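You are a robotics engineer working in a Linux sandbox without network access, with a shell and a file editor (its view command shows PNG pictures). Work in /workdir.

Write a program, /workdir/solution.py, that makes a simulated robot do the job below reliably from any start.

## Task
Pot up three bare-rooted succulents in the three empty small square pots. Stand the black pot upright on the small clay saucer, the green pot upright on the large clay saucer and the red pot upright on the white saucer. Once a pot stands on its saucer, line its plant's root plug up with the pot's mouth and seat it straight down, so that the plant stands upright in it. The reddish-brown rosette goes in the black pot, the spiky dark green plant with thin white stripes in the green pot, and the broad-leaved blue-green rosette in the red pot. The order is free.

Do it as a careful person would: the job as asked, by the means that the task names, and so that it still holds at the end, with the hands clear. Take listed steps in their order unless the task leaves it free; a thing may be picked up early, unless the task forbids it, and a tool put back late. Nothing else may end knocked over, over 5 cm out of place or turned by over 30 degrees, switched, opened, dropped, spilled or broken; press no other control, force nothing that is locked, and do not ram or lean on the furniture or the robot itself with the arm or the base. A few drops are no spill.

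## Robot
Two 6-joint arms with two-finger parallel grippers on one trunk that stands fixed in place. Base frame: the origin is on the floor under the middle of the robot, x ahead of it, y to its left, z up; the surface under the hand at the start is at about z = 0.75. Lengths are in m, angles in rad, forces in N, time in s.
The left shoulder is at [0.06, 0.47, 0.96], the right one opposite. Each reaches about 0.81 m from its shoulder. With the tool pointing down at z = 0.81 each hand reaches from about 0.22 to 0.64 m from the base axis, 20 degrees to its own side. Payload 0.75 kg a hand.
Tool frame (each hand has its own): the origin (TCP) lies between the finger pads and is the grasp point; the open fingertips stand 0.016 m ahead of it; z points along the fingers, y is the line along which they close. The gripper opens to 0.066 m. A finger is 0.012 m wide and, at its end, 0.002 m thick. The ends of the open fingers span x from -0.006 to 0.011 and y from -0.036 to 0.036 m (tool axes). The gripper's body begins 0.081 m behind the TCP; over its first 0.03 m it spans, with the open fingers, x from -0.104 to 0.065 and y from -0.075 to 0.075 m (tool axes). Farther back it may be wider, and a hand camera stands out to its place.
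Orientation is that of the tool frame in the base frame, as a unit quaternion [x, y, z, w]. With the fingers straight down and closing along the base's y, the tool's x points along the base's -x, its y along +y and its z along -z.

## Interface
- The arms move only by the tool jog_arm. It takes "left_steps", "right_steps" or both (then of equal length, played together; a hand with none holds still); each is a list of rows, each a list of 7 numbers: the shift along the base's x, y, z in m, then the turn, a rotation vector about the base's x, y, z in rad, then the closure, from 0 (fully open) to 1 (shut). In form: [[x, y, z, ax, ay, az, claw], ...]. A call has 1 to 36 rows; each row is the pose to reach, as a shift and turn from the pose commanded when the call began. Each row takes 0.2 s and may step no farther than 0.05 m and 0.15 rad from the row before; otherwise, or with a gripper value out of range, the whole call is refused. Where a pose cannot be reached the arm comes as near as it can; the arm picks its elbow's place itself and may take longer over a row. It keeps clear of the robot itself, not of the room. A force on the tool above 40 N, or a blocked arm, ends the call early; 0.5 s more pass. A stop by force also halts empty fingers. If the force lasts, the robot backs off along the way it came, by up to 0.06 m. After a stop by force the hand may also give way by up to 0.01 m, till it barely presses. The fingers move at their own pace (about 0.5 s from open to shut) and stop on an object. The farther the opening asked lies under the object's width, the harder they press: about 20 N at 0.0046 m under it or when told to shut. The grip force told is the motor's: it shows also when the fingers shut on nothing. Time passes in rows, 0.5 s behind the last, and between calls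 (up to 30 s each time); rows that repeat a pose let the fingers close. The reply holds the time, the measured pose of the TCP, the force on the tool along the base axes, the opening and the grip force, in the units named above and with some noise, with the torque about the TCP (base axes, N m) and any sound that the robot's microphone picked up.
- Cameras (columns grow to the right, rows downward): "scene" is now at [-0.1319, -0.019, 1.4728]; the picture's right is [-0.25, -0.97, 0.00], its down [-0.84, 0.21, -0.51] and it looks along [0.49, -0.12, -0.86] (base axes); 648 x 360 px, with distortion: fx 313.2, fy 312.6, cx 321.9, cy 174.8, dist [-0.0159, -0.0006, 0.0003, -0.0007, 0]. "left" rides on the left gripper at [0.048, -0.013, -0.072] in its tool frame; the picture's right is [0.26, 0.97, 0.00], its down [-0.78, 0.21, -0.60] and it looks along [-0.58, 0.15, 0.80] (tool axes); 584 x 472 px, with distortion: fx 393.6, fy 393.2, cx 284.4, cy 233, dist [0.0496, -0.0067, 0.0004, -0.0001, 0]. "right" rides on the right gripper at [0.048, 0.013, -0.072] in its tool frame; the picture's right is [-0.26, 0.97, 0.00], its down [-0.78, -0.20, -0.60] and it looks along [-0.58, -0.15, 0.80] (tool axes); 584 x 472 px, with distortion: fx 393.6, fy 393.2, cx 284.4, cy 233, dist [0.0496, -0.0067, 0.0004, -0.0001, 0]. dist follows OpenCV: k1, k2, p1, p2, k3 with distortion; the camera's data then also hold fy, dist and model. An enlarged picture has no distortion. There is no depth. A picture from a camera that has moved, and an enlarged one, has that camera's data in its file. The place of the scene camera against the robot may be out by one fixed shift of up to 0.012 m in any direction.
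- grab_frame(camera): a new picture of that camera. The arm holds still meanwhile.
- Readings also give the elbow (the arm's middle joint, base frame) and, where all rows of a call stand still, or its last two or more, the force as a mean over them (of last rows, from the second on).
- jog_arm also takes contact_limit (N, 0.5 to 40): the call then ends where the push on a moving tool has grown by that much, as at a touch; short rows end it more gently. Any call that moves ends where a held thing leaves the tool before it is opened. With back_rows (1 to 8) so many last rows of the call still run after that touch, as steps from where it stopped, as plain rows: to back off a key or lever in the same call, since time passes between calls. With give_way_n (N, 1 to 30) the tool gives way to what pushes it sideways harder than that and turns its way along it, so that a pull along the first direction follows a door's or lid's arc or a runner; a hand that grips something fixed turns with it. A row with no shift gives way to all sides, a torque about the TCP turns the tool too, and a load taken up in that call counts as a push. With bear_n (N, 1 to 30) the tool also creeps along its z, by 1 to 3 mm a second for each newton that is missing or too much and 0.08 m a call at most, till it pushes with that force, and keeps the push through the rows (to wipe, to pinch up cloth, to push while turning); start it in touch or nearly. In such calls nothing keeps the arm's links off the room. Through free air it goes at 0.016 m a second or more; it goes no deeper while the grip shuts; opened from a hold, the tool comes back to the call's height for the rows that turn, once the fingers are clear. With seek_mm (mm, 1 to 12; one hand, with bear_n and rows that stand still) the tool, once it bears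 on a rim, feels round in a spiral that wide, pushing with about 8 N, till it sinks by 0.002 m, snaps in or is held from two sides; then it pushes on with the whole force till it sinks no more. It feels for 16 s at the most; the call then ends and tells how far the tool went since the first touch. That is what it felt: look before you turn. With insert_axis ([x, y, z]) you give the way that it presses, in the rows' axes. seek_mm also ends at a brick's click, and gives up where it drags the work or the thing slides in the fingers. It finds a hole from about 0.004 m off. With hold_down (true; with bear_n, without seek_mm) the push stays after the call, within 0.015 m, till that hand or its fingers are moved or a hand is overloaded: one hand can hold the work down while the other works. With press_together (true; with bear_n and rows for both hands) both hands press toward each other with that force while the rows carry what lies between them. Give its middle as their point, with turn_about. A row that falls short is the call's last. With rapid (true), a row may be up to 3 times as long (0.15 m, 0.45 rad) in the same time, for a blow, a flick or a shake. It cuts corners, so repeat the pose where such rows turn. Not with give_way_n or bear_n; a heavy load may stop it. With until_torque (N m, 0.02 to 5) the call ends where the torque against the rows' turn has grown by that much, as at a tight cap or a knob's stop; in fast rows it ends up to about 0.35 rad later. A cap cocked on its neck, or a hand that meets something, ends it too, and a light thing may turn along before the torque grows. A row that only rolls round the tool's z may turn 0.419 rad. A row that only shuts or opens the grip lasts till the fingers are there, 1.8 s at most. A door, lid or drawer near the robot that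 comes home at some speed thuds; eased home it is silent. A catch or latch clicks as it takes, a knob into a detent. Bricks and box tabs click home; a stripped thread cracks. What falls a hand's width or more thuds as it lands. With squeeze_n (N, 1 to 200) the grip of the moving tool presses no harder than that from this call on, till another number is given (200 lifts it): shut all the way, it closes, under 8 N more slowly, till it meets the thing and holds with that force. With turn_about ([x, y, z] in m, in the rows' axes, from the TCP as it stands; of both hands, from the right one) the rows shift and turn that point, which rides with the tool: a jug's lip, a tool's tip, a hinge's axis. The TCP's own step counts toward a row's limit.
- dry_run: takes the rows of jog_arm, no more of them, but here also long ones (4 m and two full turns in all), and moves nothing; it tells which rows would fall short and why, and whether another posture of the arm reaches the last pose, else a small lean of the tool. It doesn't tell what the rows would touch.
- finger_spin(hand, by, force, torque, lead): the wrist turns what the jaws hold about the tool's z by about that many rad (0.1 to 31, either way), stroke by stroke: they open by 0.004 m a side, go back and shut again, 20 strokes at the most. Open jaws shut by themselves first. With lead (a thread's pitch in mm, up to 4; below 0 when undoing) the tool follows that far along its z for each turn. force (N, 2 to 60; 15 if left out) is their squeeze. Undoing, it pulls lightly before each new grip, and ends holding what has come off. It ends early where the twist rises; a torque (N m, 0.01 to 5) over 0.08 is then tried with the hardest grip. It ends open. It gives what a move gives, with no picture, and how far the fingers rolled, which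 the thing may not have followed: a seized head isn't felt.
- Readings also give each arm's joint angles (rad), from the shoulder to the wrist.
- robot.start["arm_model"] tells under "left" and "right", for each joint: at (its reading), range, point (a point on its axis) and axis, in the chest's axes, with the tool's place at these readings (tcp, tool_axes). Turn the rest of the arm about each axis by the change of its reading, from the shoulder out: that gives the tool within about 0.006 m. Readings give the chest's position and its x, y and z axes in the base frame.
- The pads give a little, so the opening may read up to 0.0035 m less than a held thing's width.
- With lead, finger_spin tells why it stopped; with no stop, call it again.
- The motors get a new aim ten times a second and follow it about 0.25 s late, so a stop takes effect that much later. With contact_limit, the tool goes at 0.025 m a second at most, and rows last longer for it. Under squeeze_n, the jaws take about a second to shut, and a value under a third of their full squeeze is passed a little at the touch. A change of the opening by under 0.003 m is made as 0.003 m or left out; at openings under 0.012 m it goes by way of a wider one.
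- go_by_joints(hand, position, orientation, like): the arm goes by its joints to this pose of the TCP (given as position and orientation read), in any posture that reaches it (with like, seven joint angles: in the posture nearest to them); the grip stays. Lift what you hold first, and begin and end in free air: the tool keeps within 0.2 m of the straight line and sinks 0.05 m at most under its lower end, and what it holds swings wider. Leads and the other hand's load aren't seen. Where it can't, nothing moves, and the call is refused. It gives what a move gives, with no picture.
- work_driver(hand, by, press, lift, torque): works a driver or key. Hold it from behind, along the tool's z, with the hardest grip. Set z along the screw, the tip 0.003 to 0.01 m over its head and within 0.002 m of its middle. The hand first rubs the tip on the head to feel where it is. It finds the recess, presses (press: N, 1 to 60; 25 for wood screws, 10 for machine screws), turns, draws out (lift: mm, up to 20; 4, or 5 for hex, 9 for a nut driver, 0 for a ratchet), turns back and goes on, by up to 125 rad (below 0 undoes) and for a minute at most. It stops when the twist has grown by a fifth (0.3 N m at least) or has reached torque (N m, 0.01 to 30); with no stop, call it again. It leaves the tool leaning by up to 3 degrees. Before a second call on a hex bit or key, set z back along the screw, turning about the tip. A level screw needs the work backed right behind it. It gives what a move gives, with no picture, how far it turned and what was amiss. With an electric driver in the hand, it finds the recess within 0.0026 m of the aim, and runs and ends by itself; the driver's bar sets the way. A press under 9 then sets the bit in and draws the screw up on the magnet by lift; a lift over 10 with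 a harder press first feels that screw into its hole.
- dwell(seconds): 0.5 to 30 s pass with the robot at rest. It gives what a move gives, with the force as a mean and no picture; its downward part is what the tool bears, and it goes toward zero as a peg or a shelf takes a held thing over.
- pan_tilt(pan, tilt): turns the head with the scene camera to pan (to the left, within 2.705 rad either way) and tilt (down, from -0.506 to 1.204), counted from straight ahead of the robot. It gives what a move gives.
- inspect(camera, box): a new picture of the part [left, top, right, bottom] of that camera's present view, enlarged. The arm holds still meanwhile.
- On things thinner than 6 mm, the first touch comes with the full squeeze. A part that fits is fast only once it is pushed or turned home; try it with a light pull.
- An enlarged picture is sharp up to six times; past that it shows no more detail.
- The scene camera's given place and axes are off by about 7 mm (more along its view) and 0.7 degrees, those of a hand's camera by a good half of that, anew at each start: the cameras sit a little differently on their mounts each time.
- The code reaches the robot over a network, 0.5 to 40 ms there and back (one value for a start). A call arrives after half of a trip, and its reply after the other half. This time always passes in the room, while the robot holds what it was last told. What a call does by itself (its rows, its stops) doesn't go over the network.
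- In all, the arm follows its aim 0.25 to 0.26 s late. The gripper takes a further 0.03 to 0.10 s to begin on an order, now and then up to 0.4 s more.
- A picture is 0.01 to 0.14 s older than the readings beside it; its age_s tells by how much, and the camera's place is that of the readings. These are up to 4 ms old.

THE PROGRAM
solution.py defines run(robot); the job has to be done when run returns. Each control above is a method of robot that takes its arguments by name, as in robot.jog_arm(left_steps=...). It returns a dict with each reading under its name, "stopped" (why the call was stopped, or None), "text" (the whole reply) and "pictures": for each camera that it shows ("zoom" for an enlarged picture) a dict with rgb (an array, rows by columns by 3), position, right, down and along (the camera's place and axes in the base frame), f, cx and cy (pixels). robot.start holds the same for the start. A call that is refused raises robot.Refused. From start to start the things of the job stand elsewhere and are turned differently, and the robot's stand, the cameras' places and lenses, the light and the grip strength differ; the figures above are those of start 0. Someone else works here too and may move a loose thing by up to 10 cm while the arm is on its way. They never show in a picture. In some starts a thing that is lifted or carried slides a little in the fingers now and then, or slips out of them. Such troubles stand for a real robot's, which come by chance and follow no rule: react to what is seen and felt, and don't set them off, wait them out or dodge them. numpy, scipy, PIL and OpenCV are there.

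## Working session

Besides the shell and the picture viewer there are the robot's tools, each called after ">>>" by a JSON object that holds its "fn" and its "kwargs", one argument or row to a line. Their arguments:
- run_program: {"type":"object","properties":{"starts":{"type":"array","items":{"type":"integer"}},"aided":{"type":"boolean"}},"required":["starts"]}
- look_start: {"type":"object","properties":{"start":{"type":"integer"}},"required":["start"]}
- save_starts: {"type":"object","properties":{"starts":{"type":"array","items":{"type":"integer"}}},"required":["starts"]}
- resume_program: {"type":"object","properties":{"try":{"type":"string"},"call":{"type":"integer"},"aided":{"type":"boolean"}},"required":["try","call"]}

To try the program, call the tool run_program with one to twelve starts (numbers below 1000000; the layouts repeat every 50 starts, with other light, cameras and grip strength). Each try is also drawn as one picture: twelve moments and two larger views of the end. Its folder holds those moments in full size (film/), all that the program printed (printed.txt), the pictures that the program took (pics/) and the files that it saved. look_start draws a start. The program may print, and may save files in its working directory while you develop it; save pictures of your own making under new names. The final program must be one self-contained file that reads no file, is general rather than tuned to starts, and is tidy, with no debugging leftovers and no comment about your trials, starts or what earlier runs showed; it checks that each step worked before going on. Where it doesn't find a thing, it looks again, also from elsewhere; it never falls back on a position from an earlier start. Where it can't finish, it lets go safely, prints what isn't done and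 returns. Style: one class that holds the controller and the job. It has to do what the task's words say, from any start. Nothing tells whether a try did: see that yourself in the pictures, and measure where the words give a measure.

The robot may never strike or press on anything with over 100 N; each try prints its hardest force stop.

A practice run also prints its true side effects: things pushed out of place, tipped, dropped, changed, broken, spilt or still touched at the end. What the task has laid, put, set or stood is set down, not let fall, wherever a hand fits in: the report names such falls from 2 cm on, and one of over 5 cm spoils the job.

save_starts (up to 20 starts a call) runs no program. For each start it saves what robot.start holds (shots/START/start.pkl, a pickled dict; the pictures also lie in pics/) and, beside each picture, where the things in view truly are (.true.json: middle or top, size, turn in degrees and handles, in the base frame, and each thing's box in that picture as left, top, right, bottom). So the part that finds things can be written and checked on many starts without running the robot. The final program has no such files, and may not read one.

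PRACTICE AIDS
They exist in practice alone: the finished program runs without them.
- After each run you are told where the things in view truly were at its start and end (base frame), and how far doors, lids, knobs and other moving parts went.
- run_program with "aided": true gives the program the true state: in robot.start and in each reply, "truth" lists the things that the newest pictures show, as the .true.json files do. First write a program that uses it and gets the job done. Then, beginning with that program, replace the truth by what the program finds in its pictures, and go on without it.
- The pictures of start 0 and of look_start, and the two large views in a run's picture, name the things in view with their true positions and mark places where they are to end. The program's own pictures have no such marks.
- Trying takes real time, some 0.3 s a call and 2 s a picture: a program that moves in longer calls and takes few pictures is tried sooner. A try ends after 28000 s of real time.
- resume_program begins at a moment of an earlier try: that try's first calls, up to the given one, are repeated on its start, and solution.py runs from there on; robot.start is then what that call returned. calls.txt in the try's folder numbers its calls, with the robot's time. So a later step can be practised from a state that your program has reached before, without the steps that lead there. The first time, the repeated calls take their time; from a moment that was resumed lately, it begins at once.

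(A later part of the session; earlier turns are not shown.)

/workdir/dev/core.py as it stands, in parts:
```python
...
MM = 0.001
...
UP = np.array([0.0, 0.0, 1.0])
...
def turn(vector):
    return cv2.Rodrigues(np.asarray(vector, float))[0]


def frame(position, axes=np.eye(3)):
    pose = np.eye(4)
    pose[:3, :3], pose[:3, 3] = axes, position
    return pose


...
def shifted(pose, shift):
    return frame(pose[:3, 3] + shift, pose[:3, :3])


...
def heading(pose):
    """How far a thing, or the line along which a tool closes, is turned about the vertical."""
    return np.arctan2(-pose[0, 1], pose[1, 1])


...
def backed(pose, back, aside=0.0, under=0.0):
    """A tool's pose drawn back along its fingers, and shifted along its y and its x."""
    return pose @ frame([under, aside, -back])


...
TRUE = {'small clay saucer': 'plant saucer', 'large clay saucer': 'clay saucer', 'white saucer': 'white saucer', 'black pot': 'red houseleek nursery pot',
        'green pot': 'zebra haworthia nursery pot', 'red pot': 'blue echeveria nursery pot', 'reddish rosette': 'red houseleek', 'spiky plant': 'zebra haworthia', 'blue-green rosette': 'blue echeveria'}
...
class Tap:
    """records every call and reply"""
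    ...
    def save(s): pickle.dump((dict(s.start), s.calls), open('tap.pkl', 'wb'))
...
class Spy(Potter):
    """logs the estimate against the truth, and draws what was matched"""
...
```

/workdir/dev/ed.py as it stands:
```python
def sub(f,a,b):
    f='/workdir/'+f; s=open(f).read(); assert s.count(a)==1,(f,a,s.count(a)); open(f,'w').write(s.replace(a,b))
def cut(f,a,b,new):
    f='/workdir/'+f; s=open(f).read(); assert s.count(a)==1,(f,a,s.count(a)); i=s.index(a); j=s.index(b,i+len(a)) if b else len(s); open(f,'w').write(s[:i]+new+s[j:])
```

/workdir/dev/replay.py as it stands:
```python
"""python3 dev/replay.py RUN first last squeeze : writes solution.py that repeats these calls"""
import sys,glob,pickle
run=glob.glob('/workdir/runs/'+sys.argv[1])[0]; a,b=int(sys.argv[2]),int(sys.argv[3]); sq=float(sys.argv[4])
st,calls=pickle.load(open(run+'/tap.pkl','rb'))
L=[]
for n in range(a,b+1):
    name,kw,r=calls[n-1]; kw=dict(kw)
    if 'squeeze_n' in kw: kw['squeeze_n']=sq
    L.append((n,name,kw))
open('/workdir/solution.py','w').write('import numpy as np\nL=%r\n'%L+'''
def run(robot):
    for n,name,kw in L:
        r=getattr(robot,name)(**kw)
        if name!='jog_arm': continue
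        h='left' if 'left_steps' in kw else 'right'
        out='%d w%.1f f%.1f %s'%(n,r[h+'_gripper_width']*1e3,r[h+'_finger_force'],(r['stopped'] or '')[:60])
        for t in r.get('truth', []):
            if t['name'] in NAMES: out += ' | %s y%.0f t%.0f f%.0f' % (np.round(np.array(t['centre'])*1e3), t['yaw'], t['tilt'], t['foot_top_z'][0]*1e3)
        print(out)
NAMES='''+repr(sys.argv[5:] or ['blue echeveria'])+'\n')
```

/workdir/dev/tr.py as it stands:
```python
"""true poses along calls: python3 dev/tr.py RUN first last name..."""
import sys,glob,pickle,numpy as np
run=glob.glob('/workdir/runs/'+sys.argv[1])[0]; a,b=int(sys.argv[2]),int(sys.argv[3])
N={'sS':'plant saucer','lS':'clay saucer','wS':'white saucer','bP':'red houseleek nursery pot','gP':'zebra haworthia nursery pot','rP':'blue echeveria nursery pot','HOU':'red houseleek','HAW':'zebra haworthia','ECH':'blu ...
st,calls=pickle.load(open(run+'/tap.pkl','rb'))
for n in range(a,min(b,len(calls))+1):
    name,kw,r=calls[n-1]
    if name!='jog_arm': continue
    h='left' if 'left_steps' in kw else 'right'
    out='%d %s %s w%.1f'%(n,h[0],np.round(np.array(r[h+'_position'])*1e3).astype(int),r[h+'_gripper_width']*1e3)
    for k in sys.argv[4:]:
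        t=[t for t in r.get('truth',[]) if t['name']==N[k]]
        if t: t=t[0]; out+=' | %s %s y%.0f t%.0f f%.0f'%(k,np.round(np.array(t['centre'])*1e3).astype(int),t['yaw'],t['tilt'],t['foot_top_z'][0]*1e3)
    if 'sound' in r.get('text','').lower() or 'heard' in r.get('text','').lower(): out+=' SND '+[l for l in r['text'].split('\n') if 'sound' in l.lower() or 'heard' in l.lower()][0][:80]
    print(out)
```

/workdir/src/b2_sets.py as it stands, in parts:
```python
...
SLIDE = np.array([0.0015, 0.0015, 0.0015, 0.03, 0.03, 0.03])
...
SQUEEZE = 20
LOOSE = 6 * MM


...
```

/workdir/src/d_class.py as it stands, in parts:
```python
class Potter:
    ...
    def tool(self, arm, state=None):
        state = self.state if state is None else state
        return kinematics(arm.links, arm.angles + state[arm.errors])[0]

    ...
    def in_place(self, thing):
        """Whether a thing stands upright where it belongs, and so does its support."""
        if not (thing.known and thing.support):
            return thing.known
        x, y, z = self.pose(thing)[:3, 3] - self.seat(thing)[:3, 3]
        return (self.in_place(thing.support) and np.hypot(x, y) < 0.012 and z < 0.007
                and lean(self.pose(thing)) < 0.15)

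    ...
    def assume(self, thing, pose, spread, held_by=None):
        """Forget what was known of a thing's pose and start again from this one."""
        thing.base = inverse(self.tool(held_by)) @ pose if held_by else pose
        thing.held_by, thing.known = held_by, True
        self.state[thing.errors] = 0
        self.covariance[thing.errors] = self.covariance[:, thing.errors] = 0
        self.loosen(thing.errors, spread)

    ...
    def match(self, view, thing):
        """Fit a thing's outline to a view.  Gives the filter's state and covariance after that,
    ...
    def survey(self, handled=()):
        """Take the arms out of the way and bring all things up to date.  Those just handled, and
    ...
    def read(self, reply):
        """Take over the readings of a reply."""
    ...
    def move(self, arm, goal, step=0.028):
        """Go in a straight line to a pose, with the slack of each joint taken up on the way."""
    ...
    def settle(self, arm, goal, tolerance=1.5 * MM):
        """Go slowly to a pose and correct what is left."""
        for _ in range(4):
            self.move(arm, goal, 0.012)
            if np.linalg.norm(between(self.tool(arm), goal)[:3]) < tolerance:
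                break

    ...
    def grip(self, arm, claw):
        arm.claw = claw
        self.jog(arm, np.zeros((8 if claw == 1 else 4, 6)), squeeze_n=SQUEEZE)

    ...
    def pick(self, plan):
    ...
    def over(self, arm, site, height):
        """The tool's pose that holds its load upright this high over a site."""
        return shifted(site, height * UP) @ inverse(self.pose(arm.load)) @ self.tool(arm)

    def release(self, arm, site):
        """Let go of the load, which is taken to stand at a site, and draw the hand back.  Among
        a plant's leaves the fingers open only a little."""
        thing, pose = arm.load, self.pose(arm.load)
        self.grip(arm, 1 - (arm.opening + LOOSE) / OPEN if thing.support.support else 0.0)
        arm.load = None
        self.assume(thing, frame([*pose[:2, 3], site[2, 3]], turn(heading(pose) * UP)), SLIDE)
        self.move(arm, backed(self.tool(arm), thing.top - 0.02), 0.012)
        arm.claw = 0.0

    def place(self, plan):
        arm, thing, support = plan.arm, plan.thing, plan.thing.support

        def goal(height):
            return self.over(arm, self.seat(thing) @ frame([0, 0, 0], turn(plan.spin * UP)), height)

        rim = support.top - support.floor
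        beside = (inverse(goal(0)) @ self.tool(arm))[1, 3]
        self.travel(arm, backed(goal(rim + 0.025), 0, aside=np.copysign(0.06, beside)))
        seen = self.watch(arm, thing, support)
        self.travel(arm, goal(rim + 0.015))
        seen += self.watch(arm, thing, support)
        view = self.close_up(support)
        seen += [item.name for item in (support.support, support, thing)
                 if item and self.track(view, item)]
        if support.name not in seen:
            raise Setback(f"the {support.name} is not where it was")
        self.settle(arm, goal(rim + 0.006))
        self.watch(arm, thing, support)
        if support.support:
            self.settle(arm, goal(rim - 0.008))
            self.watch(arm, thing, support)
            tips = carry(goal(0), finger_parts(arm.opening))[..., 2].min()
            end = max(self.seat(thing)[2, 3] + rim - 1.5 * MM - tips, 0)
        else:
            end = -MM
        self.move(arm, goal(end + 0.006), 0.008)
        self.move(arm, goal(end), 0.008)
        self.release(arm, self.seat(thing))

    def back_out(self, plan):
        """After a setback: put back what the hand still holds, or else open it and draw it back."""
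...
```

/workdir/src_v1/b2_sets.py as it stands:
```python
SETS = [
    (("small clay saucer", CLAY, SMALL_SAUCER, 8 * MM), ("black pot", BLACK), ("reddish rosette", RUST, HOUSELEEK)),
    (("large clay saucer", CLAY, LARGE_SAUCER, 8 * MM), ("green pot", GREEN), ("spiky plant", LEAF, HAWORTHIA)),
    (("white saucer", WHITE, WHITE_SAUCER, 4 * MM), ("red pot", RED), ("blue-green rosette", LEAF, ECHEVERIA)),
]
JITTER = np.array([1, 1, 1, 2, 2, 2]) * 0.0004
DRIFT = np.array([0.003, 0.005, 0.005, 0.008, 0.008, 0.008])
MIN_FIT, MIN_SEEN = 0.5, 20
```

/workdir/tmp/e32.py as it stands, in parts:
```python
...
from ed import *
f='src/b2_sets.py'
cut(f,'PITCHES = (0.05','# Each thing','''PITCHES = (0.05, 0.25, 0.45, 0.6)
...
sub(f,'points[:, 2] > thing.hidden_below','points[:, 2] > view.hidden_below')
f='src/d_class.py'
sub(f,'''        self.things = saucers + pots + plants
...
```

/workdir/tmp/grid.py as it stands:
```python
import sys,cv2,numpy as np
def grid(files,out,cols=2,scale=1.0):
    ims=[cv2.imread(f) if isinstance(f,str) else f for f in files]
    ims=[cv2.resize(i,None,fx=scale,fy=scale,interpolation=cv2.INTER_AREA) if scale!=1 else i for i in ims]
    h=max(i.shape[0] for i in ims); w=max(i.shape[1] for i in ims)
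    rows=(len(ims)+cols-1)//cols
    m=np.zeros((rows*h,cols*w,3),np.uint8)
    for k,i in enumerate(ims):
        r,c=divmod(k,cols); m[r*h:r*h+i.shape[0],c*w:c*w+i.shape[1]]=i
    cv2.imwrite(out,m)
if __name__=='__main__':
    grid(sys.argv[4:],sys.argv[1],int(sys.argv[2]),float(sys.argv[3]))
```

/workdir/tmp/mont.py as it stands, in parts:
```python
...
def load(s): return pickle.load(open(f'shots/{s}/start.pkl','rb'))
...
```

```bash
cd /workdir && python3 tmp/t20.py '023*' HOU HAW ECH; python3 dev/tr.py 023_start67 186 192 HAW; python3 - <<'E'
import pickle
st,c=pickle.load(open('/workdir/runs/023_start67/tap.pkl','rb'))
print([ (n+1,r['left_finger_force'],r['left_gripper_width']) for n,(a,k,r) in enumerate(c) if 180<n<193 and a=='jog_arm'])
E
```

```text
54 HOU s3 p0.05 w46 drop 15 tilt  2 | insert   1   0  -1 |  -3  -4   0 |  -2  -3   0 end tilt 0
55 HOU s3 p0.05 w46 drop 14 tilt  3 | insert   0   0  -1 |   0   0   0 |   0   0   0 end tilt 0
62 HOU s3 p0.05 w45 drop 19 tilt  5 | insert   0   0   0 |   3   0   0 |   2   0   2 end tilt 0
63 HOU s3 p0.05 w46 drop 14 tilt  3 | insert   2  -1   2 |  -1  -2   0 |   0   0   0 end tilt 0
64 HOU s2 p0.05 w48 drop 12 tilt  2 | insert   1  -1   0 |  -1  -1   0 |   1   1   1 end tilt 0
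65 HOU s3 p0.05 w45 drop 15 tilt  2 | insert   0   0  -1 |   0  -2   6 |   0   0   0 end tilt 0
66 HOU s3 p0.05 w46 drop 15 tilt  3 | insert   1   0   2 |  -4  -5   1 |   0  -1   0 end tilt 0
67 HOU s3 p0.05 w46 drop 13 tilt  3 | insert   0   0   1 |  -1  -2   6 |  -1   0  -1 end tilt 0
68 HOU s3 p0.05 w46 drop 14 tilt  4 | insert   3   1   0 |  -1  -2   1 |   0   0   0 end tilt 0
69 HOU s3 p0.25 w45 drop 16 tilt  3 | insert   1  -1   0 |  -1  -2   6 |  -1   0   0 end tilt 0
70 HOU s1 p0.05 w46 drop 15 tilt  3 | insert   1  -1   0 |   0  -1  -1 |   1   0  -2 end tilt 0
71 HOU s1 p0.25 w45 drop -40 tilt  5 | insert   2  -1   2 |  -1  -1   0 | -12  10   1 end tilt 14
54 HAW s1 p0.45 w42 drop 17 tilt  5 | insert   0   0  -1 |   7  -1   7 |  -5  -4 -15 end tilt 0
55 HAW s1 p0.45 w42 drop -40 tilt  4 | insert   4   1   0 |   4  -3  24 | -28  22   0 end tilt 5
62 HAW s3 p0.45 w41 drop -84 tilt  3 | insert  -3   2   0 |   1   1   0 | -23  19  -1 end tilt 1
63 HAW s3 p0.45 w41 drop 23 tilt  4 | insert   0   0   0 |   1  -1  -2 |   1   0  -1 end tilt 0
64 HAW s3 p0.45 w42 drop -75 tilt  4 | insert   3   2   5 |   0   0   0 | -22 -36   0 end tilt 4
65 HAW s1 p0.45 w42 drop -35 tilt  4 | insert  -1   1   4 |  -2   2  13 | -18 -26   2 end tilt 12
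66 HAW s3 p0.45 w42 drop 19 tilt  3 | insert   1   0  -2 |   1  -3  -1 |   1   0  -3 end tilt 0
68 HAW s3 p0.45 w41 drop -74 tilt  5 | insert   0   1   1 |   0   0   0 | -24 -39   0 end tilt 5
69 HAW s3 p0.45 w42 drop -73 tilt  3 | insert   1   0  -2 |   0   0   0 | -26  28   0 end tilt 2
70 HAW s1 p0.45 w42 drop 18 tilt  3 | insert   0   1  -1 |  -2  -3   7 |  -2   4 -11 end tilt 0
71 HAW s1 p0.45 w41 drop 19 tilt  3 | insert   0  -1   1 |   6   2   5 |   0  -3  -4 end tilt 0
54 ECH s0 p0.05 w48 drop 14 tilt  1 | insert   0   0   0 |  -1   1   0 |  -1   1   1 end tilt 0
55 ECH s0 p0.05 w48 drop 14 tilt  2 | insert   0   0   0 |  -1   1   1 |   0   0   0 end tilt 0
62 ECH s2 p0.25 w46 drop 13 tilt  1 | insert   0   0   0 |  -4  -4 -15 |   0   0   0 end tilt 0
63 ECH s0 p0.05 w48 drop -55 tilt  0 | insert   2   0   1 |  -1   2   0 |  -1  -1   2 end tilt 5
64 ECH s0 p0.05 w48 drop 15 tilt  2 | insert   1   0   0 |   1  -1   0 |  -2   3  -3 end tilt 0
65 ECH s0 p0.05 w47 drop 17 tilt  2 | insert   4   1   1 |  -1  -2  -6 |   0   1   0 end tilt 0
66 ECH s2 p0.05 w50 drop 16 tilt  1 | insert  -1   0  -1 |   0  -4   7 |   0   0   0 end tilt 0
67 ECH s0 p0.05 w50 drop 14 tilt  1 | insert   0   0   0 |   0   0   0 |   0   0   0 end tilt 0
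68 ECH s0 p0.05 w47 drop 18 tilt  2 | insert   0   0   1 |  -1   4  -2 |   0   0   0 end tilt 0
69 ECH s0 p0.05 w48 drop -56 tilt  1 | insert   0   0   0 |   1   0   0 |  -3  -2   1 end tilt 5
70 ECH s0 p0.25 w48 drop 17 tilt  1 | insert  -2  -1   2 |   3   1   0 |  -1   0   0 end tilt 0
71 ECH s0 p0.05 w47 drop 40 tilt  1 | insert   0   0   0 |   1  -1   1 | -28  -7 -20 end tilt 76
187 l [302  62 806] w41.8 | HAW [307  57 803] y52 t0 f750
188 l [302  62 822] w41.8 | HAW [307  56 818] y52 t1 f765
190 l [301  62 831] w41.8 | HAW [308  55 816] y53 t12 f757
191 l [398  25 890] w7.3 | HAW [324  -7 776] y150 t84 f739
192 l [398  25 890] w66.0 | HAW [324  -7 776] y150 t84 f739
[(183, 0.0, 0.066), (185, 0.1, 0.066), (187, 18.9, 0.0418), (188, 19.1, 0.0418), (190, 19.7, 0.0418), (191, 0.0, 0.0073), (192, 0.0, 0.066), (193, 0.0, 0.066)]
```

```bash
cd /workdir && cat > tmp/t21.py <<'E'
"""slides in the fingers: jumps of the thing against the tool between calls while held"""
import sys,glob,pickle,re,numpy as np
from scipy.spatial.transform import Rotation as Ro
N={'black pot':'red houseleek nursery pot','green pot':'zebra haworthia nursery pot','red pot':'blue echeveria nursery pot','reddish rosette':'red houseleek','spiky plant':'zebra haworthia','blue-green rosette':'blue echeveria'}
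n_c=0
for run in sorted(sum([glob.glob('/workdir/runs/'+a) for a in sys.argv[1:]],[])):
    st,calls=pickle.load(open(run+'/tap.pkl','rb')); L=open(run+'/log.txt').read().split('\n')
    cur=None
    for l in L:
        m=re.match(r'(\d+) PICK (.*?) (left|right) ',l)
        if m: name,h=m[2],m[3]
        m=re.match(r'(\d+) GRIP 1',l)
        if m: cur=int(m[1])
        m=re.match(r'(\d+) (RELEASE|BACKOUT)',l)
        if m and cur:
            n_c+=1; last=None
            for n in range(cur,int(m[1])+1):
                a,kw,r=calls[n-1]
                t=[t for t in r.get('truth',[]) if t['name']==N[name]]
                if a!='jog_arm' or not t: continue
                t=t[0]; R=Ro.from_quat(r[h+'_orientation']).as_matrix(); v=np.r_[(np.array(t['centre'])-r[h+'_position'])@R*1e3,t['tilt'],r[h+'_gripper_width']*1e3]
                if last is not None and (np.abs(v-last)[2]>3.4 or np.abs(v-last)[3]>4 or abs(v-last)[4]>1.5): print(run[-11:],name,'call',n,'(+%d, %.1fs)'%(n-cur,r['time_s']-calls[cur-1][2]['time_s']),np.round(v-last,0),'f',r[h+'_finger_force'],'foot',t['foot_top_z'][0],(r['stopped'] or '')[:20])
                last=v
            cur=None
print(n_c,'carries')
E
python3 tmp/t21.py '019*' '023*'
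```

```text
019_start50 blue-green rosette call 106 (+13, 21.1s) [ 0. -1. -1.  4. -2.] f 7.6 foot 0.803 
019_start54 blue-green rosette call 91 (+1, 2.3s) [ 2. -0.  1. 13. -1.] f 7.0 foot 0.754 
019_start55 blue-green rosette call 62 (+3, 7.1s) [-18. -64. 103.  77. -28.] f 0.0 foot 0.739 stopped in row 12 (r
019_start56 black pot call 142 (+4, 10.8s) [-3. -8. -3.  0.  0.] f 5.6 foot 0.793 
019_start58 green pot call 165 (+4, 13.0s) [-2. -0. -4.  1.  0.] f 6.4 foot 0.801 
019_start58 spiky plant call 204 (+3, 8.9s) [-2.  0. -6.  2.  0.] f 6.3 foot 0.833 
019_start60 spiky plant call 212 (+3, 6.0s) [ 4. -3.  6.  2. -0.] f 7.8 foot 0.834 
019_start61 spiky plant call 196 (+3, 7.8s) [-0.  7. -9.  1.  0.] f 8.5 foot 0.839 
023_start63 spiky plant call 247 (+4, 9.7s) [0. 5. 4. 0. 0.] f 19.8 foot 0.836 
023_start64 spiky plant call 198 (+3, 8.8s) [ 1. -9.  6.  1.  0.] f 18.0 foot 0.842 
023_start65 green pot call 126 (+13, 24.2s) [-2. -0. -4.  1. -0.] f 16.3 foot 0.766 
023_start66 spiky plant call 201 (+4, 10.9s) [-1. -3. -4.  3.  0.] f 19.1 foot 0.833 
023_start67 spiky plant call 190 (+3, 4.8s) [ 3.  1. 11. 11.  0.] f 19.7 foot 0.757 
023_start67 spiky plant call 191 (+4, 7.7s) [ 84. -67.  72.  72. -34.] f 0.0 foot 0.739 stopped in row 10 (l
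023_start69 blue-green rosette call 139 (+4, 8.7s) [-1.  1. -3.  5. -3.] f 15.2 foot 0.834 
023_start69 spiky plant call 292 (+4, 9.1s) [-0.  3.  6.  4.  0.] f 19.3 foot 0.833 
023_start69 spiky plant call 335 (+3, 7.6s) [-1.  3.  5.  2.  0.] f 18.7 foot 0.832 
023_start71 blue-green rosette call 71 (+3, 6.4s) [ 0. -1. -0. -6.  0.] f 19.3 foot 0.841 
154 carries
```

```bash
cd /workdir && cat > solution.py <<'E'
import numpy as np
def show(tag, r):
    out = tag + ' w%.1f f%.1f' % (r['left_gripper_width']*1e3, r['left_finger_force']) if 'left_gripper_width' in r else tag
    for t in r.get('truth', []):
        if t['name'] in ('zebra haworthia',):
            out += ' | %s y%.0f t%.0f f%.0f' % (np.round(np.array(t['centre'])*1e3), t['yaw'], t['tilt'], t['foot_top_z'][0]*1e3)
    print(out, r['stopped'])
def run(robot):
    show('start', robot.start)
    robot.inspect(camera='scene', box=[230, 170, 350, 260]); show('pic', robot.grab_frame(camera='left'))
    for k in range(4):
        show('dwell', robot.dwell(seconds=1))
    robot.inspect(camera='scene', box=[230, 170, 350, 260]); show('pic', robot.grab_frame(camera='left'))
E
python3 dev/lg.py 023_start67 176 192 vm | cut -c1-200
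```

```text
176 s: wS 192 0.77 [3.1 -3.6 0.1|0]
177 s: lS 189 1.00 [5.4 -2.7 -0.3|0|t1/0]
177 s176: sS 92 0.87 [7.0 -2.3 0.0|0]; rP 96 0.96 [4.7 -3.3 -0.5|1|t1/0]
178 s: gP 188 0.92 [6.4 -2.9 -0.5|-0|t1/0]
178 s176: bP 71 0.90 [7.4 -2.1 0.9|-1|t1/0]; ECH 151 0.62 [3.2 -3.3 -1.5|1]; HAW 278 0.71 [4.3 -2.2 0.3|0]; HOU 121 0.63 [6.6 -1.5 1.1|-3|t2/0]
178 FOUND wS[3.2 -3.6 0.1|0] lS[5.5 -2.7 -0.3|0|t1/0] sS[7.1 -2.3 0.0|0] rP[4.8 -3.3 -0.6|1|t1/0] gP[6.4 -2.9 -0.5|-0|t1/0] bP[7.4 -2.1 1.0|-1|t1/0] ECH[3.2 -3.3 -1.5|1] HAW[4.3 -2.2 0.3|0] HOU[6.6 -1
178 PICK HAW left cost 0.83 side 3 pitch 0.45 rel yaw 21 [0.306, 0.058, 0.803] yaw 52.0 tilt 0 foot 0.75
179 L [-92.2 -329.1 -131.2] err [0.9 3.1 0.4 0.3 0. 0.6] w 66.0
180 l: F 69 0.94 ; wS 81 0.62 [3.2 -3.6 0.1|0]; lS 58 0.83 [5.5 -2.7 -0.3|0|t1/0]; gP 181 0.83 [6.1 -2.9 -0.2|-0]; ECH 22 0.55 [3.2 -3.5 -1.8|1]; HAW 275 0.76 [4.7 -2.9 0.3|0|t1/0]
181 L [34.4 -33.1 -24.2] err [-0.9 -0.7 -0.9 0.1 -0.1 -0.1] w 66.0
182 l: F 69 0.98 ; wS 83 0.60 [3.2 -3.6 0.1|0]; lS 79 0.86 [5.5 -2.6 -0.3|0|t1/0]; gP 106 0.83 [6.0 -2.9 -0.1|0]; ECH 22 0.35 [3.3 -3.6 -1.8|1]; HAW 272 0.76 [4.9 -3.8 0.3|0|t1/0]
183 L [3.7 -0.6 -6.4] err [0.7 0.6 -0.3 0.2 0.3 0.1] w 66.0
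184 l: F 69 0.98 ; wS 84 0.64 [3.2 -3.7 0.1|0]; lS 77 0.88 [5.6 -2.6 -0.3|0|t1/0]; gP 106 0.85 [5.9 -2.8 -0.1|0]; ECH 12 0.00 [3.3 -3.7 -1.9|1]; HAW 272 0.76 [5.0 -4.0 0.2|-0|t1/0]
185 L [24.8 -20.4 -64.6] err [-0.3 -0.3 0.3 -0.2 -0.1 -0.2] w 66.0
186 l: F 69 0.98 ; wS 43 0.67 [3.2 -3.7 0.1|0]; lS 21 1.00 [5.6 -2.6 -0.3|0|t1/0]; gP 40 0.71 [5.9 -2.8 -0.1|0]; ECH 13 0.00 [3.3 -3.7 -1.9|1]; HAW 257 0.61 [5.3 -3.8 0.4|0|t1/0]
187 GRIP 1.0 41.8
188 L [0. 0. 15.] err [0.1 -0.3 0.2 -0.3 -0.1 0.2] w 41.8
189 l: F 38 0.84 ; lS 60 1.00 [5.6 -2.7 -0.3|0|t1/0]; HAW 184 0.64 [5.3 -3.6 1.2|-0|t3/1]
189 PLACE HAW left cost 0.83 side 3 pitch 0.45 rel yaw 21 [0.307, 0.056, 0.818] yaw 52.0 tilt 1 foot 0.765
190 L [0. 0. 10.] err [-1. 0.1 -0.2 0.3 0.4 0.1] w 41.8
191 L [106.4 -37.4 63.9] err [-8.4 2.2 -6.4 -0.4 -0.3 -0. ] w 7.3
191 BACKOUT HAW left cost 0.83 side 3 pitch 0.45 rel yaw 9 [0.324, 007, 0.776] yaw 150 tilt 84 foot 0.739
192 GRIP 0 66.0
```

>>> {"fn": "resume_program", "kwargs": {
  "try": "023_start67",
  "call": 190,
  "aided": true
}}

```text
start 67: the program ran to its end; ended at 346 s after 8 calls; force stops 0; side effects: haworthia is still touched; picture: runs/024_start67/film.png
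truly, at the start (base frame, m): red houseleek nursery pot middle [0.366, 0.202, 0.779], turned -160.0 degrees; pot saucer top [0.42, 0.305, 0.758], turned -9.0 degrees; zebra haworthia nursery pot middle [0.246, -0.043, 0.779], turned 13.0 degrees; clay saucer top [0.452, 0.062, 0.758], turned 90.0 degrees; blue echeveria nursery pot middle [0.259, -0.26, 0.779], turned -120.0 degrees; saucer top [0.435, -0.212, 0.754], turned -12.0 degrees; red houseleek middle [0.272, 0.305, 0.793], turned 25.0 degrees; pot spare top [0.366, 0.202, 0.753], turned -160.0 degrees; zebra haworthia middle [0.306, 0.058, 0.803], turned 52.0 degrees; blue echeveria middle [0.25, -0.151, 0.797], turned -65.0 degrees; pot red top [0.259, -0.26, 0.753], turned -120.0 degrees; white saucer middle [0.435, -0.212, 0.761], turned -12.0 degrees; clay saucer middle [0.452, 0.062, 0.764], turned 90.0 degrees; green echeveria middle [0.655, -0.181, 0.801], turned -89.0 degrees; green echeveria nursery pot middle [0.659, -0.179, 0.779], turned -89.0 degrees; potting mix tub middle [0.625, 0.085, 0.785], turned -90.0 degrees
truly, at the end (base frame, m): zebra haworthia nursery pot middle [0.45, 0.062, 0.787], turned 46.0 degrees; blue echeveria nursery pot middle [0.433, -0.212, 0.783], turned -147.0 degrees; saucer top [0.435, -0.212, 0.754], turned -12.0 degrees; zebra haworthia middle [0.309, 0.053, 0.819], turned 53.0 degrees; blue echeveria middle [0.438, -0.214, 0.804], turned 34.0 degrees; pot red top [0.433, -0.212, 0.757], turned -147.0 degrees; clay saucer middle [0.452, 0.062, 0.764], turned 90.0 degrees; plant saucer middle [0.42, 0.305, 0.76], turned -9.0 degrees; white saucer middle [0.435, -0.212, 0.761], turned -12.0 degrees; potting mix tub middle [0.625, 0.085, 0.785], turned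 -90.0 degrees; metal scoop middle [0.545, 0.3, 0.771], turned 82.0 degrees; spoon middle [0.622, 0.3, 0.759], turned -84.0 degrees; green echeveria middle [0.655, -0.181, 0.801], turned -89.0 degrees; green echeveria nursery pot middle [0.659, -0.179, 0.779], turned -89.0 degrees; coral cactus middle [0.678, -0.439, 0.772], turned 33.0 degrees
truly, parts that move: plant mister trigger turns from 0 (shut) to 20 (open) degrees: -0 at the start, -0 to -0 on the way, -0 at the end
start w41.8 f19.6 | [308.  55. 816.] y53 t12 f757 None
pic | [308.  55. 816.] y53 t12 f757 None
dwell w41.8 f19.3 | [309.  54. 817.] y53 t12 f758 None
dwell w41.8 f19.7 | [309.  54. 817.] y53 t12 f759 None
dwell w41.8 f19.3 | [309.  54. 818.] y53 t12 f760 None
dwell w41.8 f19.6 | [309.  53. 819.] y53 t11 f760 None
pic | [309.  53. 819.] y53 t11 f760 None
```

```bash
cd /workdir && ls runs/024_start67/pics | tail; python3 tmp/grid.py tmp/a.jpg 3 0.85 runs/023_start67/v189.jpg $(ls runs/024_start67/pics/*left.png | tail -2 | head -1) $(ls runs/024_start67/pics/*zoom*.png | head -1)
```

```text
226_zoom.json
226_zoom.png
227_left.json
227_left.png
232_zoom.json
232_zoom.png
233_left.json
233_left.png
```

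View /workdir/tmp/a.jpg

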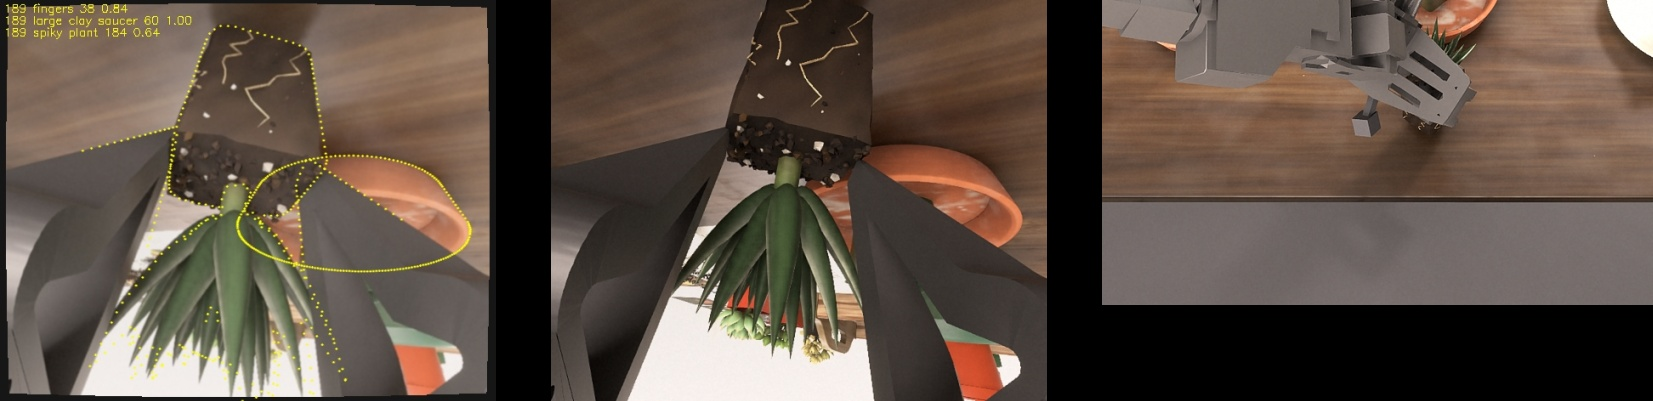

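```bash
cd /workdir && python3 dev/replay.py 023_start67 187 191 20 'zebra haworthia' && python3 - <<'E'
s=open('/workdir/solution.py').read()
s=s.replace("def run(robot):\n","def run(robot):\n    robot.jog_arm(left_steps=[[0,0,-0.008,0,0,0,0]])\n")
s=s.replace("        r=getattr","        if n==188:\n            for row in kw['left_steps']: row[2]*=1.5\n        r=getattr")
open('/workdir/solution.py','w').write(s)
E
cat tmp/t18.py; cat dev/x5.py
```

```text
import sys; sys.path[:0]=['dev','tmp']
from core import *
def dense(parts):
    rng=np.random.default_rng(0); i,j=rng.integers(0,parts.shape[1],(2,300)); t=rng.uniform(0,1,(300,1))
    return np.vstack([parts.reshape(-1,3),(parts[:,i]*t+parts[:,j]*(1-t)).reshape(-1,3)])
for name,L in (('HOU',HOUSELEEK),('HAW',HAWORTHIA),('ECH',ECHEVERIA)):
    P=dense(L)
    for side in range(4):
        row=''
        for pitch in (.05,.25,.45,.6):
            row+=' |'
            for al in (-5,0,5):
                g=grips((side,pitch,turn(side*np.pi/2*UP)@[al,0,40],0))[0][0]; q=carry(inverse(g),P)*1e3; half=np.interp(-q[:,2],[-16,55],[5,19])+2.5
                y=q[np.abs(q[:,0])<half,1]; lo,hi=min(y.min(),-22),max(y.max(),22); row+=' %4.1f@%+2.0f'%(33-(hi-lo)/2,(hi+lo)/2)
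        print(name,side,row)
def run(robot):
    robot = Tap(robot); p = Spy(robot); views = []
    out = open('trials.txt', 'w')
    def truth(t): return robot.truth[TRUE[t.name]]
    def sync(things):
        for t in things:
            if TRUE[t.name] in robot.truth: p.assume(t, true_pose(truth(t)), [.0005, .0005, .0003, .002, .002, .008])
    def look(arm, t):
        sync([t]); v = p.picture(arm.name); p.track(v, arm.fingers)
        for o in p.things:
            if o.known and (o is not t or not t.name.startswith('blue')): p.track(v, o)
        views.append((len(robot.calls), inverse(p.eye(v)) @ true_pose(truth(t)), inverse(p.eye(v)) @ p.tool(arm), arm.opening, truth(t)))
    try:
        for arm in p.arms.values(): p.park(arm)
        p.read(robot.pan_tilt(pan=0.0, tilt=0.93)); p.overview = p.picture('scene'); sync(p.things)
        key = tuple(round(v, 2) for v in truth(p.things[8])['centre'][:2])
        P4 = (.05, .25, .45, .6)
        def L(sides, pitches, *tips): return [(s, pi, tip) for s in sides for pi in pitches for tip in tips]
        plans = {(.29, .23): (6, L([2], P4, (0, 0, 40), (0, 0, 46)) + L([0], [.6], (0, 0, 42), (0, 0, 48))),
                 (.5, .33): (6, L([0], (.05, .45), (0, 2, 42), (0, -2, 42), (0, 4, 42), (0, -4, 42)) + L([0], (.05, .45), (0, 6, 42), (0, -6, 42))),
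                 (.29, .31): (6, L([2], (.25, .45), (0, 2, 42), (0, -2, 42), (0, 4, 42), (0, -4, 42)) + L([2], (.25, .45), (0, 6, 42), (0, -6, 42))),
                 (.45, .33): (7, L([2], P4[1:], (0, 0, 38), (0, 0, 41)) + L([1, 3], P4[2:], (0, 0, 40))),
                 (.27, .31): (7, L([0], (.05, .45), (0, 2, 38), (0, -2, 38), (0, 4, 38), (0, -4, 38)) + L([0], (.05, .45), (0, 6, 38), (0, -6, 38))),
                 (.33, .39): (7, L([2], (.25, .45), (0, 2, 38), (0, -2, 38), (0, 4, 38), (0, -4, 38)) + L([2], (.25, .45), (0, 6, 38), (0, -6, 38))),
                 (.31, .3): (8, L([2], P4[1:3], (0, -2, 38), (0, -2, 42)) + L([1, 3], P4[:3], (0, 0, 38)) + L([3, 2], P4[3:], (0, 0, 38))),
                 (.31, .31): (8, L([0], (.05, .45), (0, 0, 40), (0, -4, 40), (0, 2, 40), (0, -6, 40)) + L([0], (.05, .45), (0, 4, 40), (0, -8, 40))),
                 (.36, .31): (8, L([1], (.05, .45), (2, 0, 40), (-2, 0, 40), (4, 0, 40), (-4, 0, 40)) + L([1], (.05, .45), (6, 0, 40), (-6, 0, 40)))}
        k, T = plans[min(plans, key=lambda q: np.hypot(*np.subtract(q, truth(p.things[8])['centre'][:2])))]; t = p.things[k]; print(t.name, file=out)
        last = None
        for spec in T:
            g = grips((*spec, 0))[0][0]; sync(p.things); P = p.pose(t) @ g
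            cost, arm = min(((strain(a.links, P) + strain(a.links, backed(P, .09)) - .5*(a is last), a) for a in p.arms.values()), key=lambda e: e[0])
            if cost > 2 or p.room([P, backed(P, .04)], but=(t.name,)) < .008: print(spec, 'skipped', file=out, flush=True); continue
            if last and last is not arm: p.park(last)
            last = arm; clear = t.points[:, 2].max() - g[2, 3] + FINGERTIP + .014
            try:
                if np.abs(between(p.tool(arm), backed(P, clear))[3:]).max() > .5:
                    p.travel(arm, backed(P, clear + .04, under=.03)); look(arm, t); sync([t]); look(arm, t)
                    p.travel(arm, backed(p.pose(t) @ g, clear + .01))
                p.settle(arm, backed(p.pose(t) @ g, clear), .003); look(arm, t); a = truth(t)
                if a['tilt'] > 20: print('tipped', file=out); break
                p.move(arm, p.pose(t) @ g, .012); b = truth(t)
                if b['tilt'] > 5: print(spec, 'TILT on the way down', b['tilt'], file=out); p.move(arm, backed(p.tool(arm), clear), .012); continue
                p.settle(arm, p.pose(t) @ g); look(arm, t); b = truth(t); miss = mmdeg(between(true_pose(a) @ g, p.tool(arm)))[:3] @ true_pose(a)[:3, :3]
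                p.grip(arm, 1.0); w = arm.opening; c = truth(t); P = p.tool(arm); rel = lambda: mmdeg(between(inverse(g), inverse(p.tool(arm)) @ true_pose(truth(t))))[:3]
                p.move(arm, shifted(P, .015*UP), .012); d = truth(t); r0 = rel()
                p.move(arm, shifted(P, [.02, 0, .018])); p.move(arm, shifted(P, [0, 0, .015])); e = truth(t); r1 = rel(); w2 = arm.opening
                p.move(arm, P, .008); p.grip(arm, 0.0); f = truth(t)
                p.move(arm, backed(p.tool(arm), clear), .02); h = truth(t)
                dd = lambda u, v: '%.0fmm %+.0f° t%d' % (np.hypot(*np.subtract(u['centre'], v['centre'])[:2])*1e3, np.degrees(wrap(np.radians(v['yaw']-u['yaw']))), v['tilt'])
                print(len(robot.calls), spec, miss, 'w %.1f %.1f' % (w*1e3, w2*1e3), '| down', dd(a, b), '| grip', dd(b, c), '| lift t%d t%d' % (d['tilt'], e['tilt']), r1, '| off', dd(c, f), '| up', dd(f, h), file=out, flush=True)
            except Setback as s:
                print(spec, s, file=out, flush=True); p.grip(arm, 0.0); p.move(arm, backed(p.tool(arm), .08))
    finally: robot.save(); pickle.dump(views, open('views.pkl', 'wb'))
```

>>> {"fn": "resume_program", "kwargs": {
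  "try": "023_start67",
  "call": 186,
  "aided": true
}}

```text
start 67: the program ran to its end; ended at 341 s after 6 calls; force stops 0; side effects: haworthia is still touched; picture: runs/025_start67/film.png
truly, at the start (base frame, m): red houseleek nursery pot middle [0.366, 0.202, 0.779], turned -160.0 degrees; pot saucer top [0.42, 0.305, 0.758], turned -9.0 degrees; zebra haworthia nursery pot middle [0.246, -0.043, 0.779], turned 13.0 degrees; clay saucer top [0.452, 0.062, 0.758], turned 90.0 degrees; blue echeveria nursery pot middle [0.259, -0.26, 0.779], turned -120.0 degrees; saucer top [0.435, -0.212, 0.754], turned -12.0 degrees; red houseleek middle [0.272, 0.305, 0.793], turned 25.0 degrees; pot spare top [0.366, 0.202, 0.753], turned -160.0 degrees; zebra haworthia middle [0.306, 0.058, 0.803], turned 52.0 degrees; blue echeveria middle [0.25, -0.151, 0.797], turned -65.0 degrees; pot red top [0.259, -0.26, 0.753], turned -120.0 degrees; white saucer middle [0.435, -0.212, 0.761], turned -12.0 degrees; clay saucer middle [0.452, 0.062, 0.764], turned 90.0 degrees; green echeveria middle [0.655, -0.181, 0.801], turned -89.0 degrees; green echeveria nursery pot middle [0.659, -0.179, 0.779], turned -89.0 degrees; potting mix tub middle [0.625, 0.085, 0.785], turned -90.0 degrees
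truly, at the end (base frame, m): red houseleek nursery pot middle [0.417, 0.303, 0.787], turned -110.0 degrees; zebra haworthia nursery pot middle [0.45, 0.062, 0.787], turned 46.0 degrees; blue echeveria nursery pot middle [0.433, -0.212, 0.783], turned -147.0 degrees; saucer top [0.435, -0.212, 0.754], turned -12.0 degrees; red houseleek middle [0.419, 0.303, 0.804], turned 72.0 degrees; pot spare top [0.417, 0.303, 0.761], turned -110.0 degrees; zebra haworthia middle [0.41, 0.017, 0.911], turned 46.0 degrees; pot spare top [0.45, 0.062, 0.761], turned 46.0 degrees; blue echeveria middle [0.438, -0.214, 0.804], turned 34.0 degrees; pot red top [0.433, -0.212, 0.757], turned -147.0 degrees; clay saucer middle [0.452, 0.062, 0.764], turned 90.0 degrees; potting mix tub middle [0.625, 0.085, 0.785], turned -90.0 degrees; white saucer middle [0.435, -0.212, 0.761], turned -12.0 degrees; plant saucer middle [0.42, 0.305, 0.76], turned -9.0 degrees; metal scoop middle [0.545, 0.3, 0.771], turned 82.0 degrees; green echeveria middle [0.655, -0.181, 0.801], turned -89.0 degrees
truly, parts that move: plant mister trigger turns from 0 (shut) to 20 (open) degrees: -0 at the start, -0 to -0 on the way, -0 at the end
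187 w40.6 f19.8  | [307.  58. 803.] y52 t0 f750
188 w40.9 f17.9  | [308.  58. 834.] y52 t1 f780
190 w40.9 f17.9  | [307.  57. 842.] y52 t1 f789
191 w40.2 f18.9  | [410.  17. 911.] y46 t4 f855
```

```bash
cd /workdir && python3 - <<'E'
import sys; sys.path.insert(0,'dev')
from ed import *
sub('src/b2_sets.py','\nLOOSE = 6 * MM','')
cut('src/d_class.py','    def release(self','    def place(self','''    def release(self, arm, site):
        """Open the hand, with the load taken to stand at a site, and draw it back."""
        thing, pose = arm.load, self.pose(arm.load)
        self.grip(arm, 0.0)
        arm.load = None
        self.assume(thing, frame([*pose[:2, 3], site[2, 3]], turn(heading(pose) * UP)), SLIDE)
        self.move(arm, backed(self.tool(arm), thing.top - 0.02), 0.012)

''')
sub('src/d_class.py','np.zeros((8 if claw == 1 else 4, 6))','np.zeros((8 if claw else 4, 6))')
E
cat > dev/x6.py <<'E'
def run(robot):
    robot = Tap(robot); p = Spy(robot); out = open('trials.txt', 'w')
    def truth(t): return robot.truth[TRUE[t.name]]
    try:
        p.survey()
        for k, deeper in ((3, 0), (7, .010), (6, 0), (8, .010), (5, 0), (7, 0)):
            t = p.things[k]
            if not t.known or truth(t)['tilt'] > 5: continue
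            keep = t.grips; t.grips = [(shifted(g, -deeper*UP), c) for g, c in keep]
            if k > 5 and not p.in_place(t.support): sup = t.support; t.support = p.things[k-6]
            plan = p.plan(t); t.grips = keep
            if k > 5: t.support = sup
            if plan.cost > 5: continue
            arm = plan.arm
            try:
                p.pick(plan); A = p.tool(arm); B = shifted(A, [.01, 0, .05]); last = {}; t0 = robot.calls[-2][2]['time_s']
                print(t.name, 'deeper', deeper, 'call', len(robot.calls), 'w %.1f' % (arm.opening*1e3), 'tilt', truth(t)['tilt'], file=out, flush=True)
                for i in range(24):
                    p.move(arm, (B, A)[i % 2], .02); r = robot.calls[-1][2]
                    v = np.r_[(np.array(truth(t)['centre']) - r[arm.name+'_position'])*1e3, truth(t)['tilt'], arm.opening*1e3]
                    if i % 2 in last and np.abs(v - last[i % 2]).max() > 2.5: print('   JUMP', i, '%.0fs' % (r['time_s']-t0), v - last[i % 2], r[arm.name+'_finger_force'], file=out, flush=True)
                    last[i % 2] = v
                p.settle(arm, p.over(arm, plan.origin, 0)); p.release(arm, plan.origin)
            except Setback as s:
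                print('   ', len(robot.calls), t.name, str(s)[:80], file=out, flush=True); p.back_out(plan)
            p.survey((t.name,))
    finally: robot.save()
E
python3 dev/mk.py dev/x6.py
```

```text
(no output)
```

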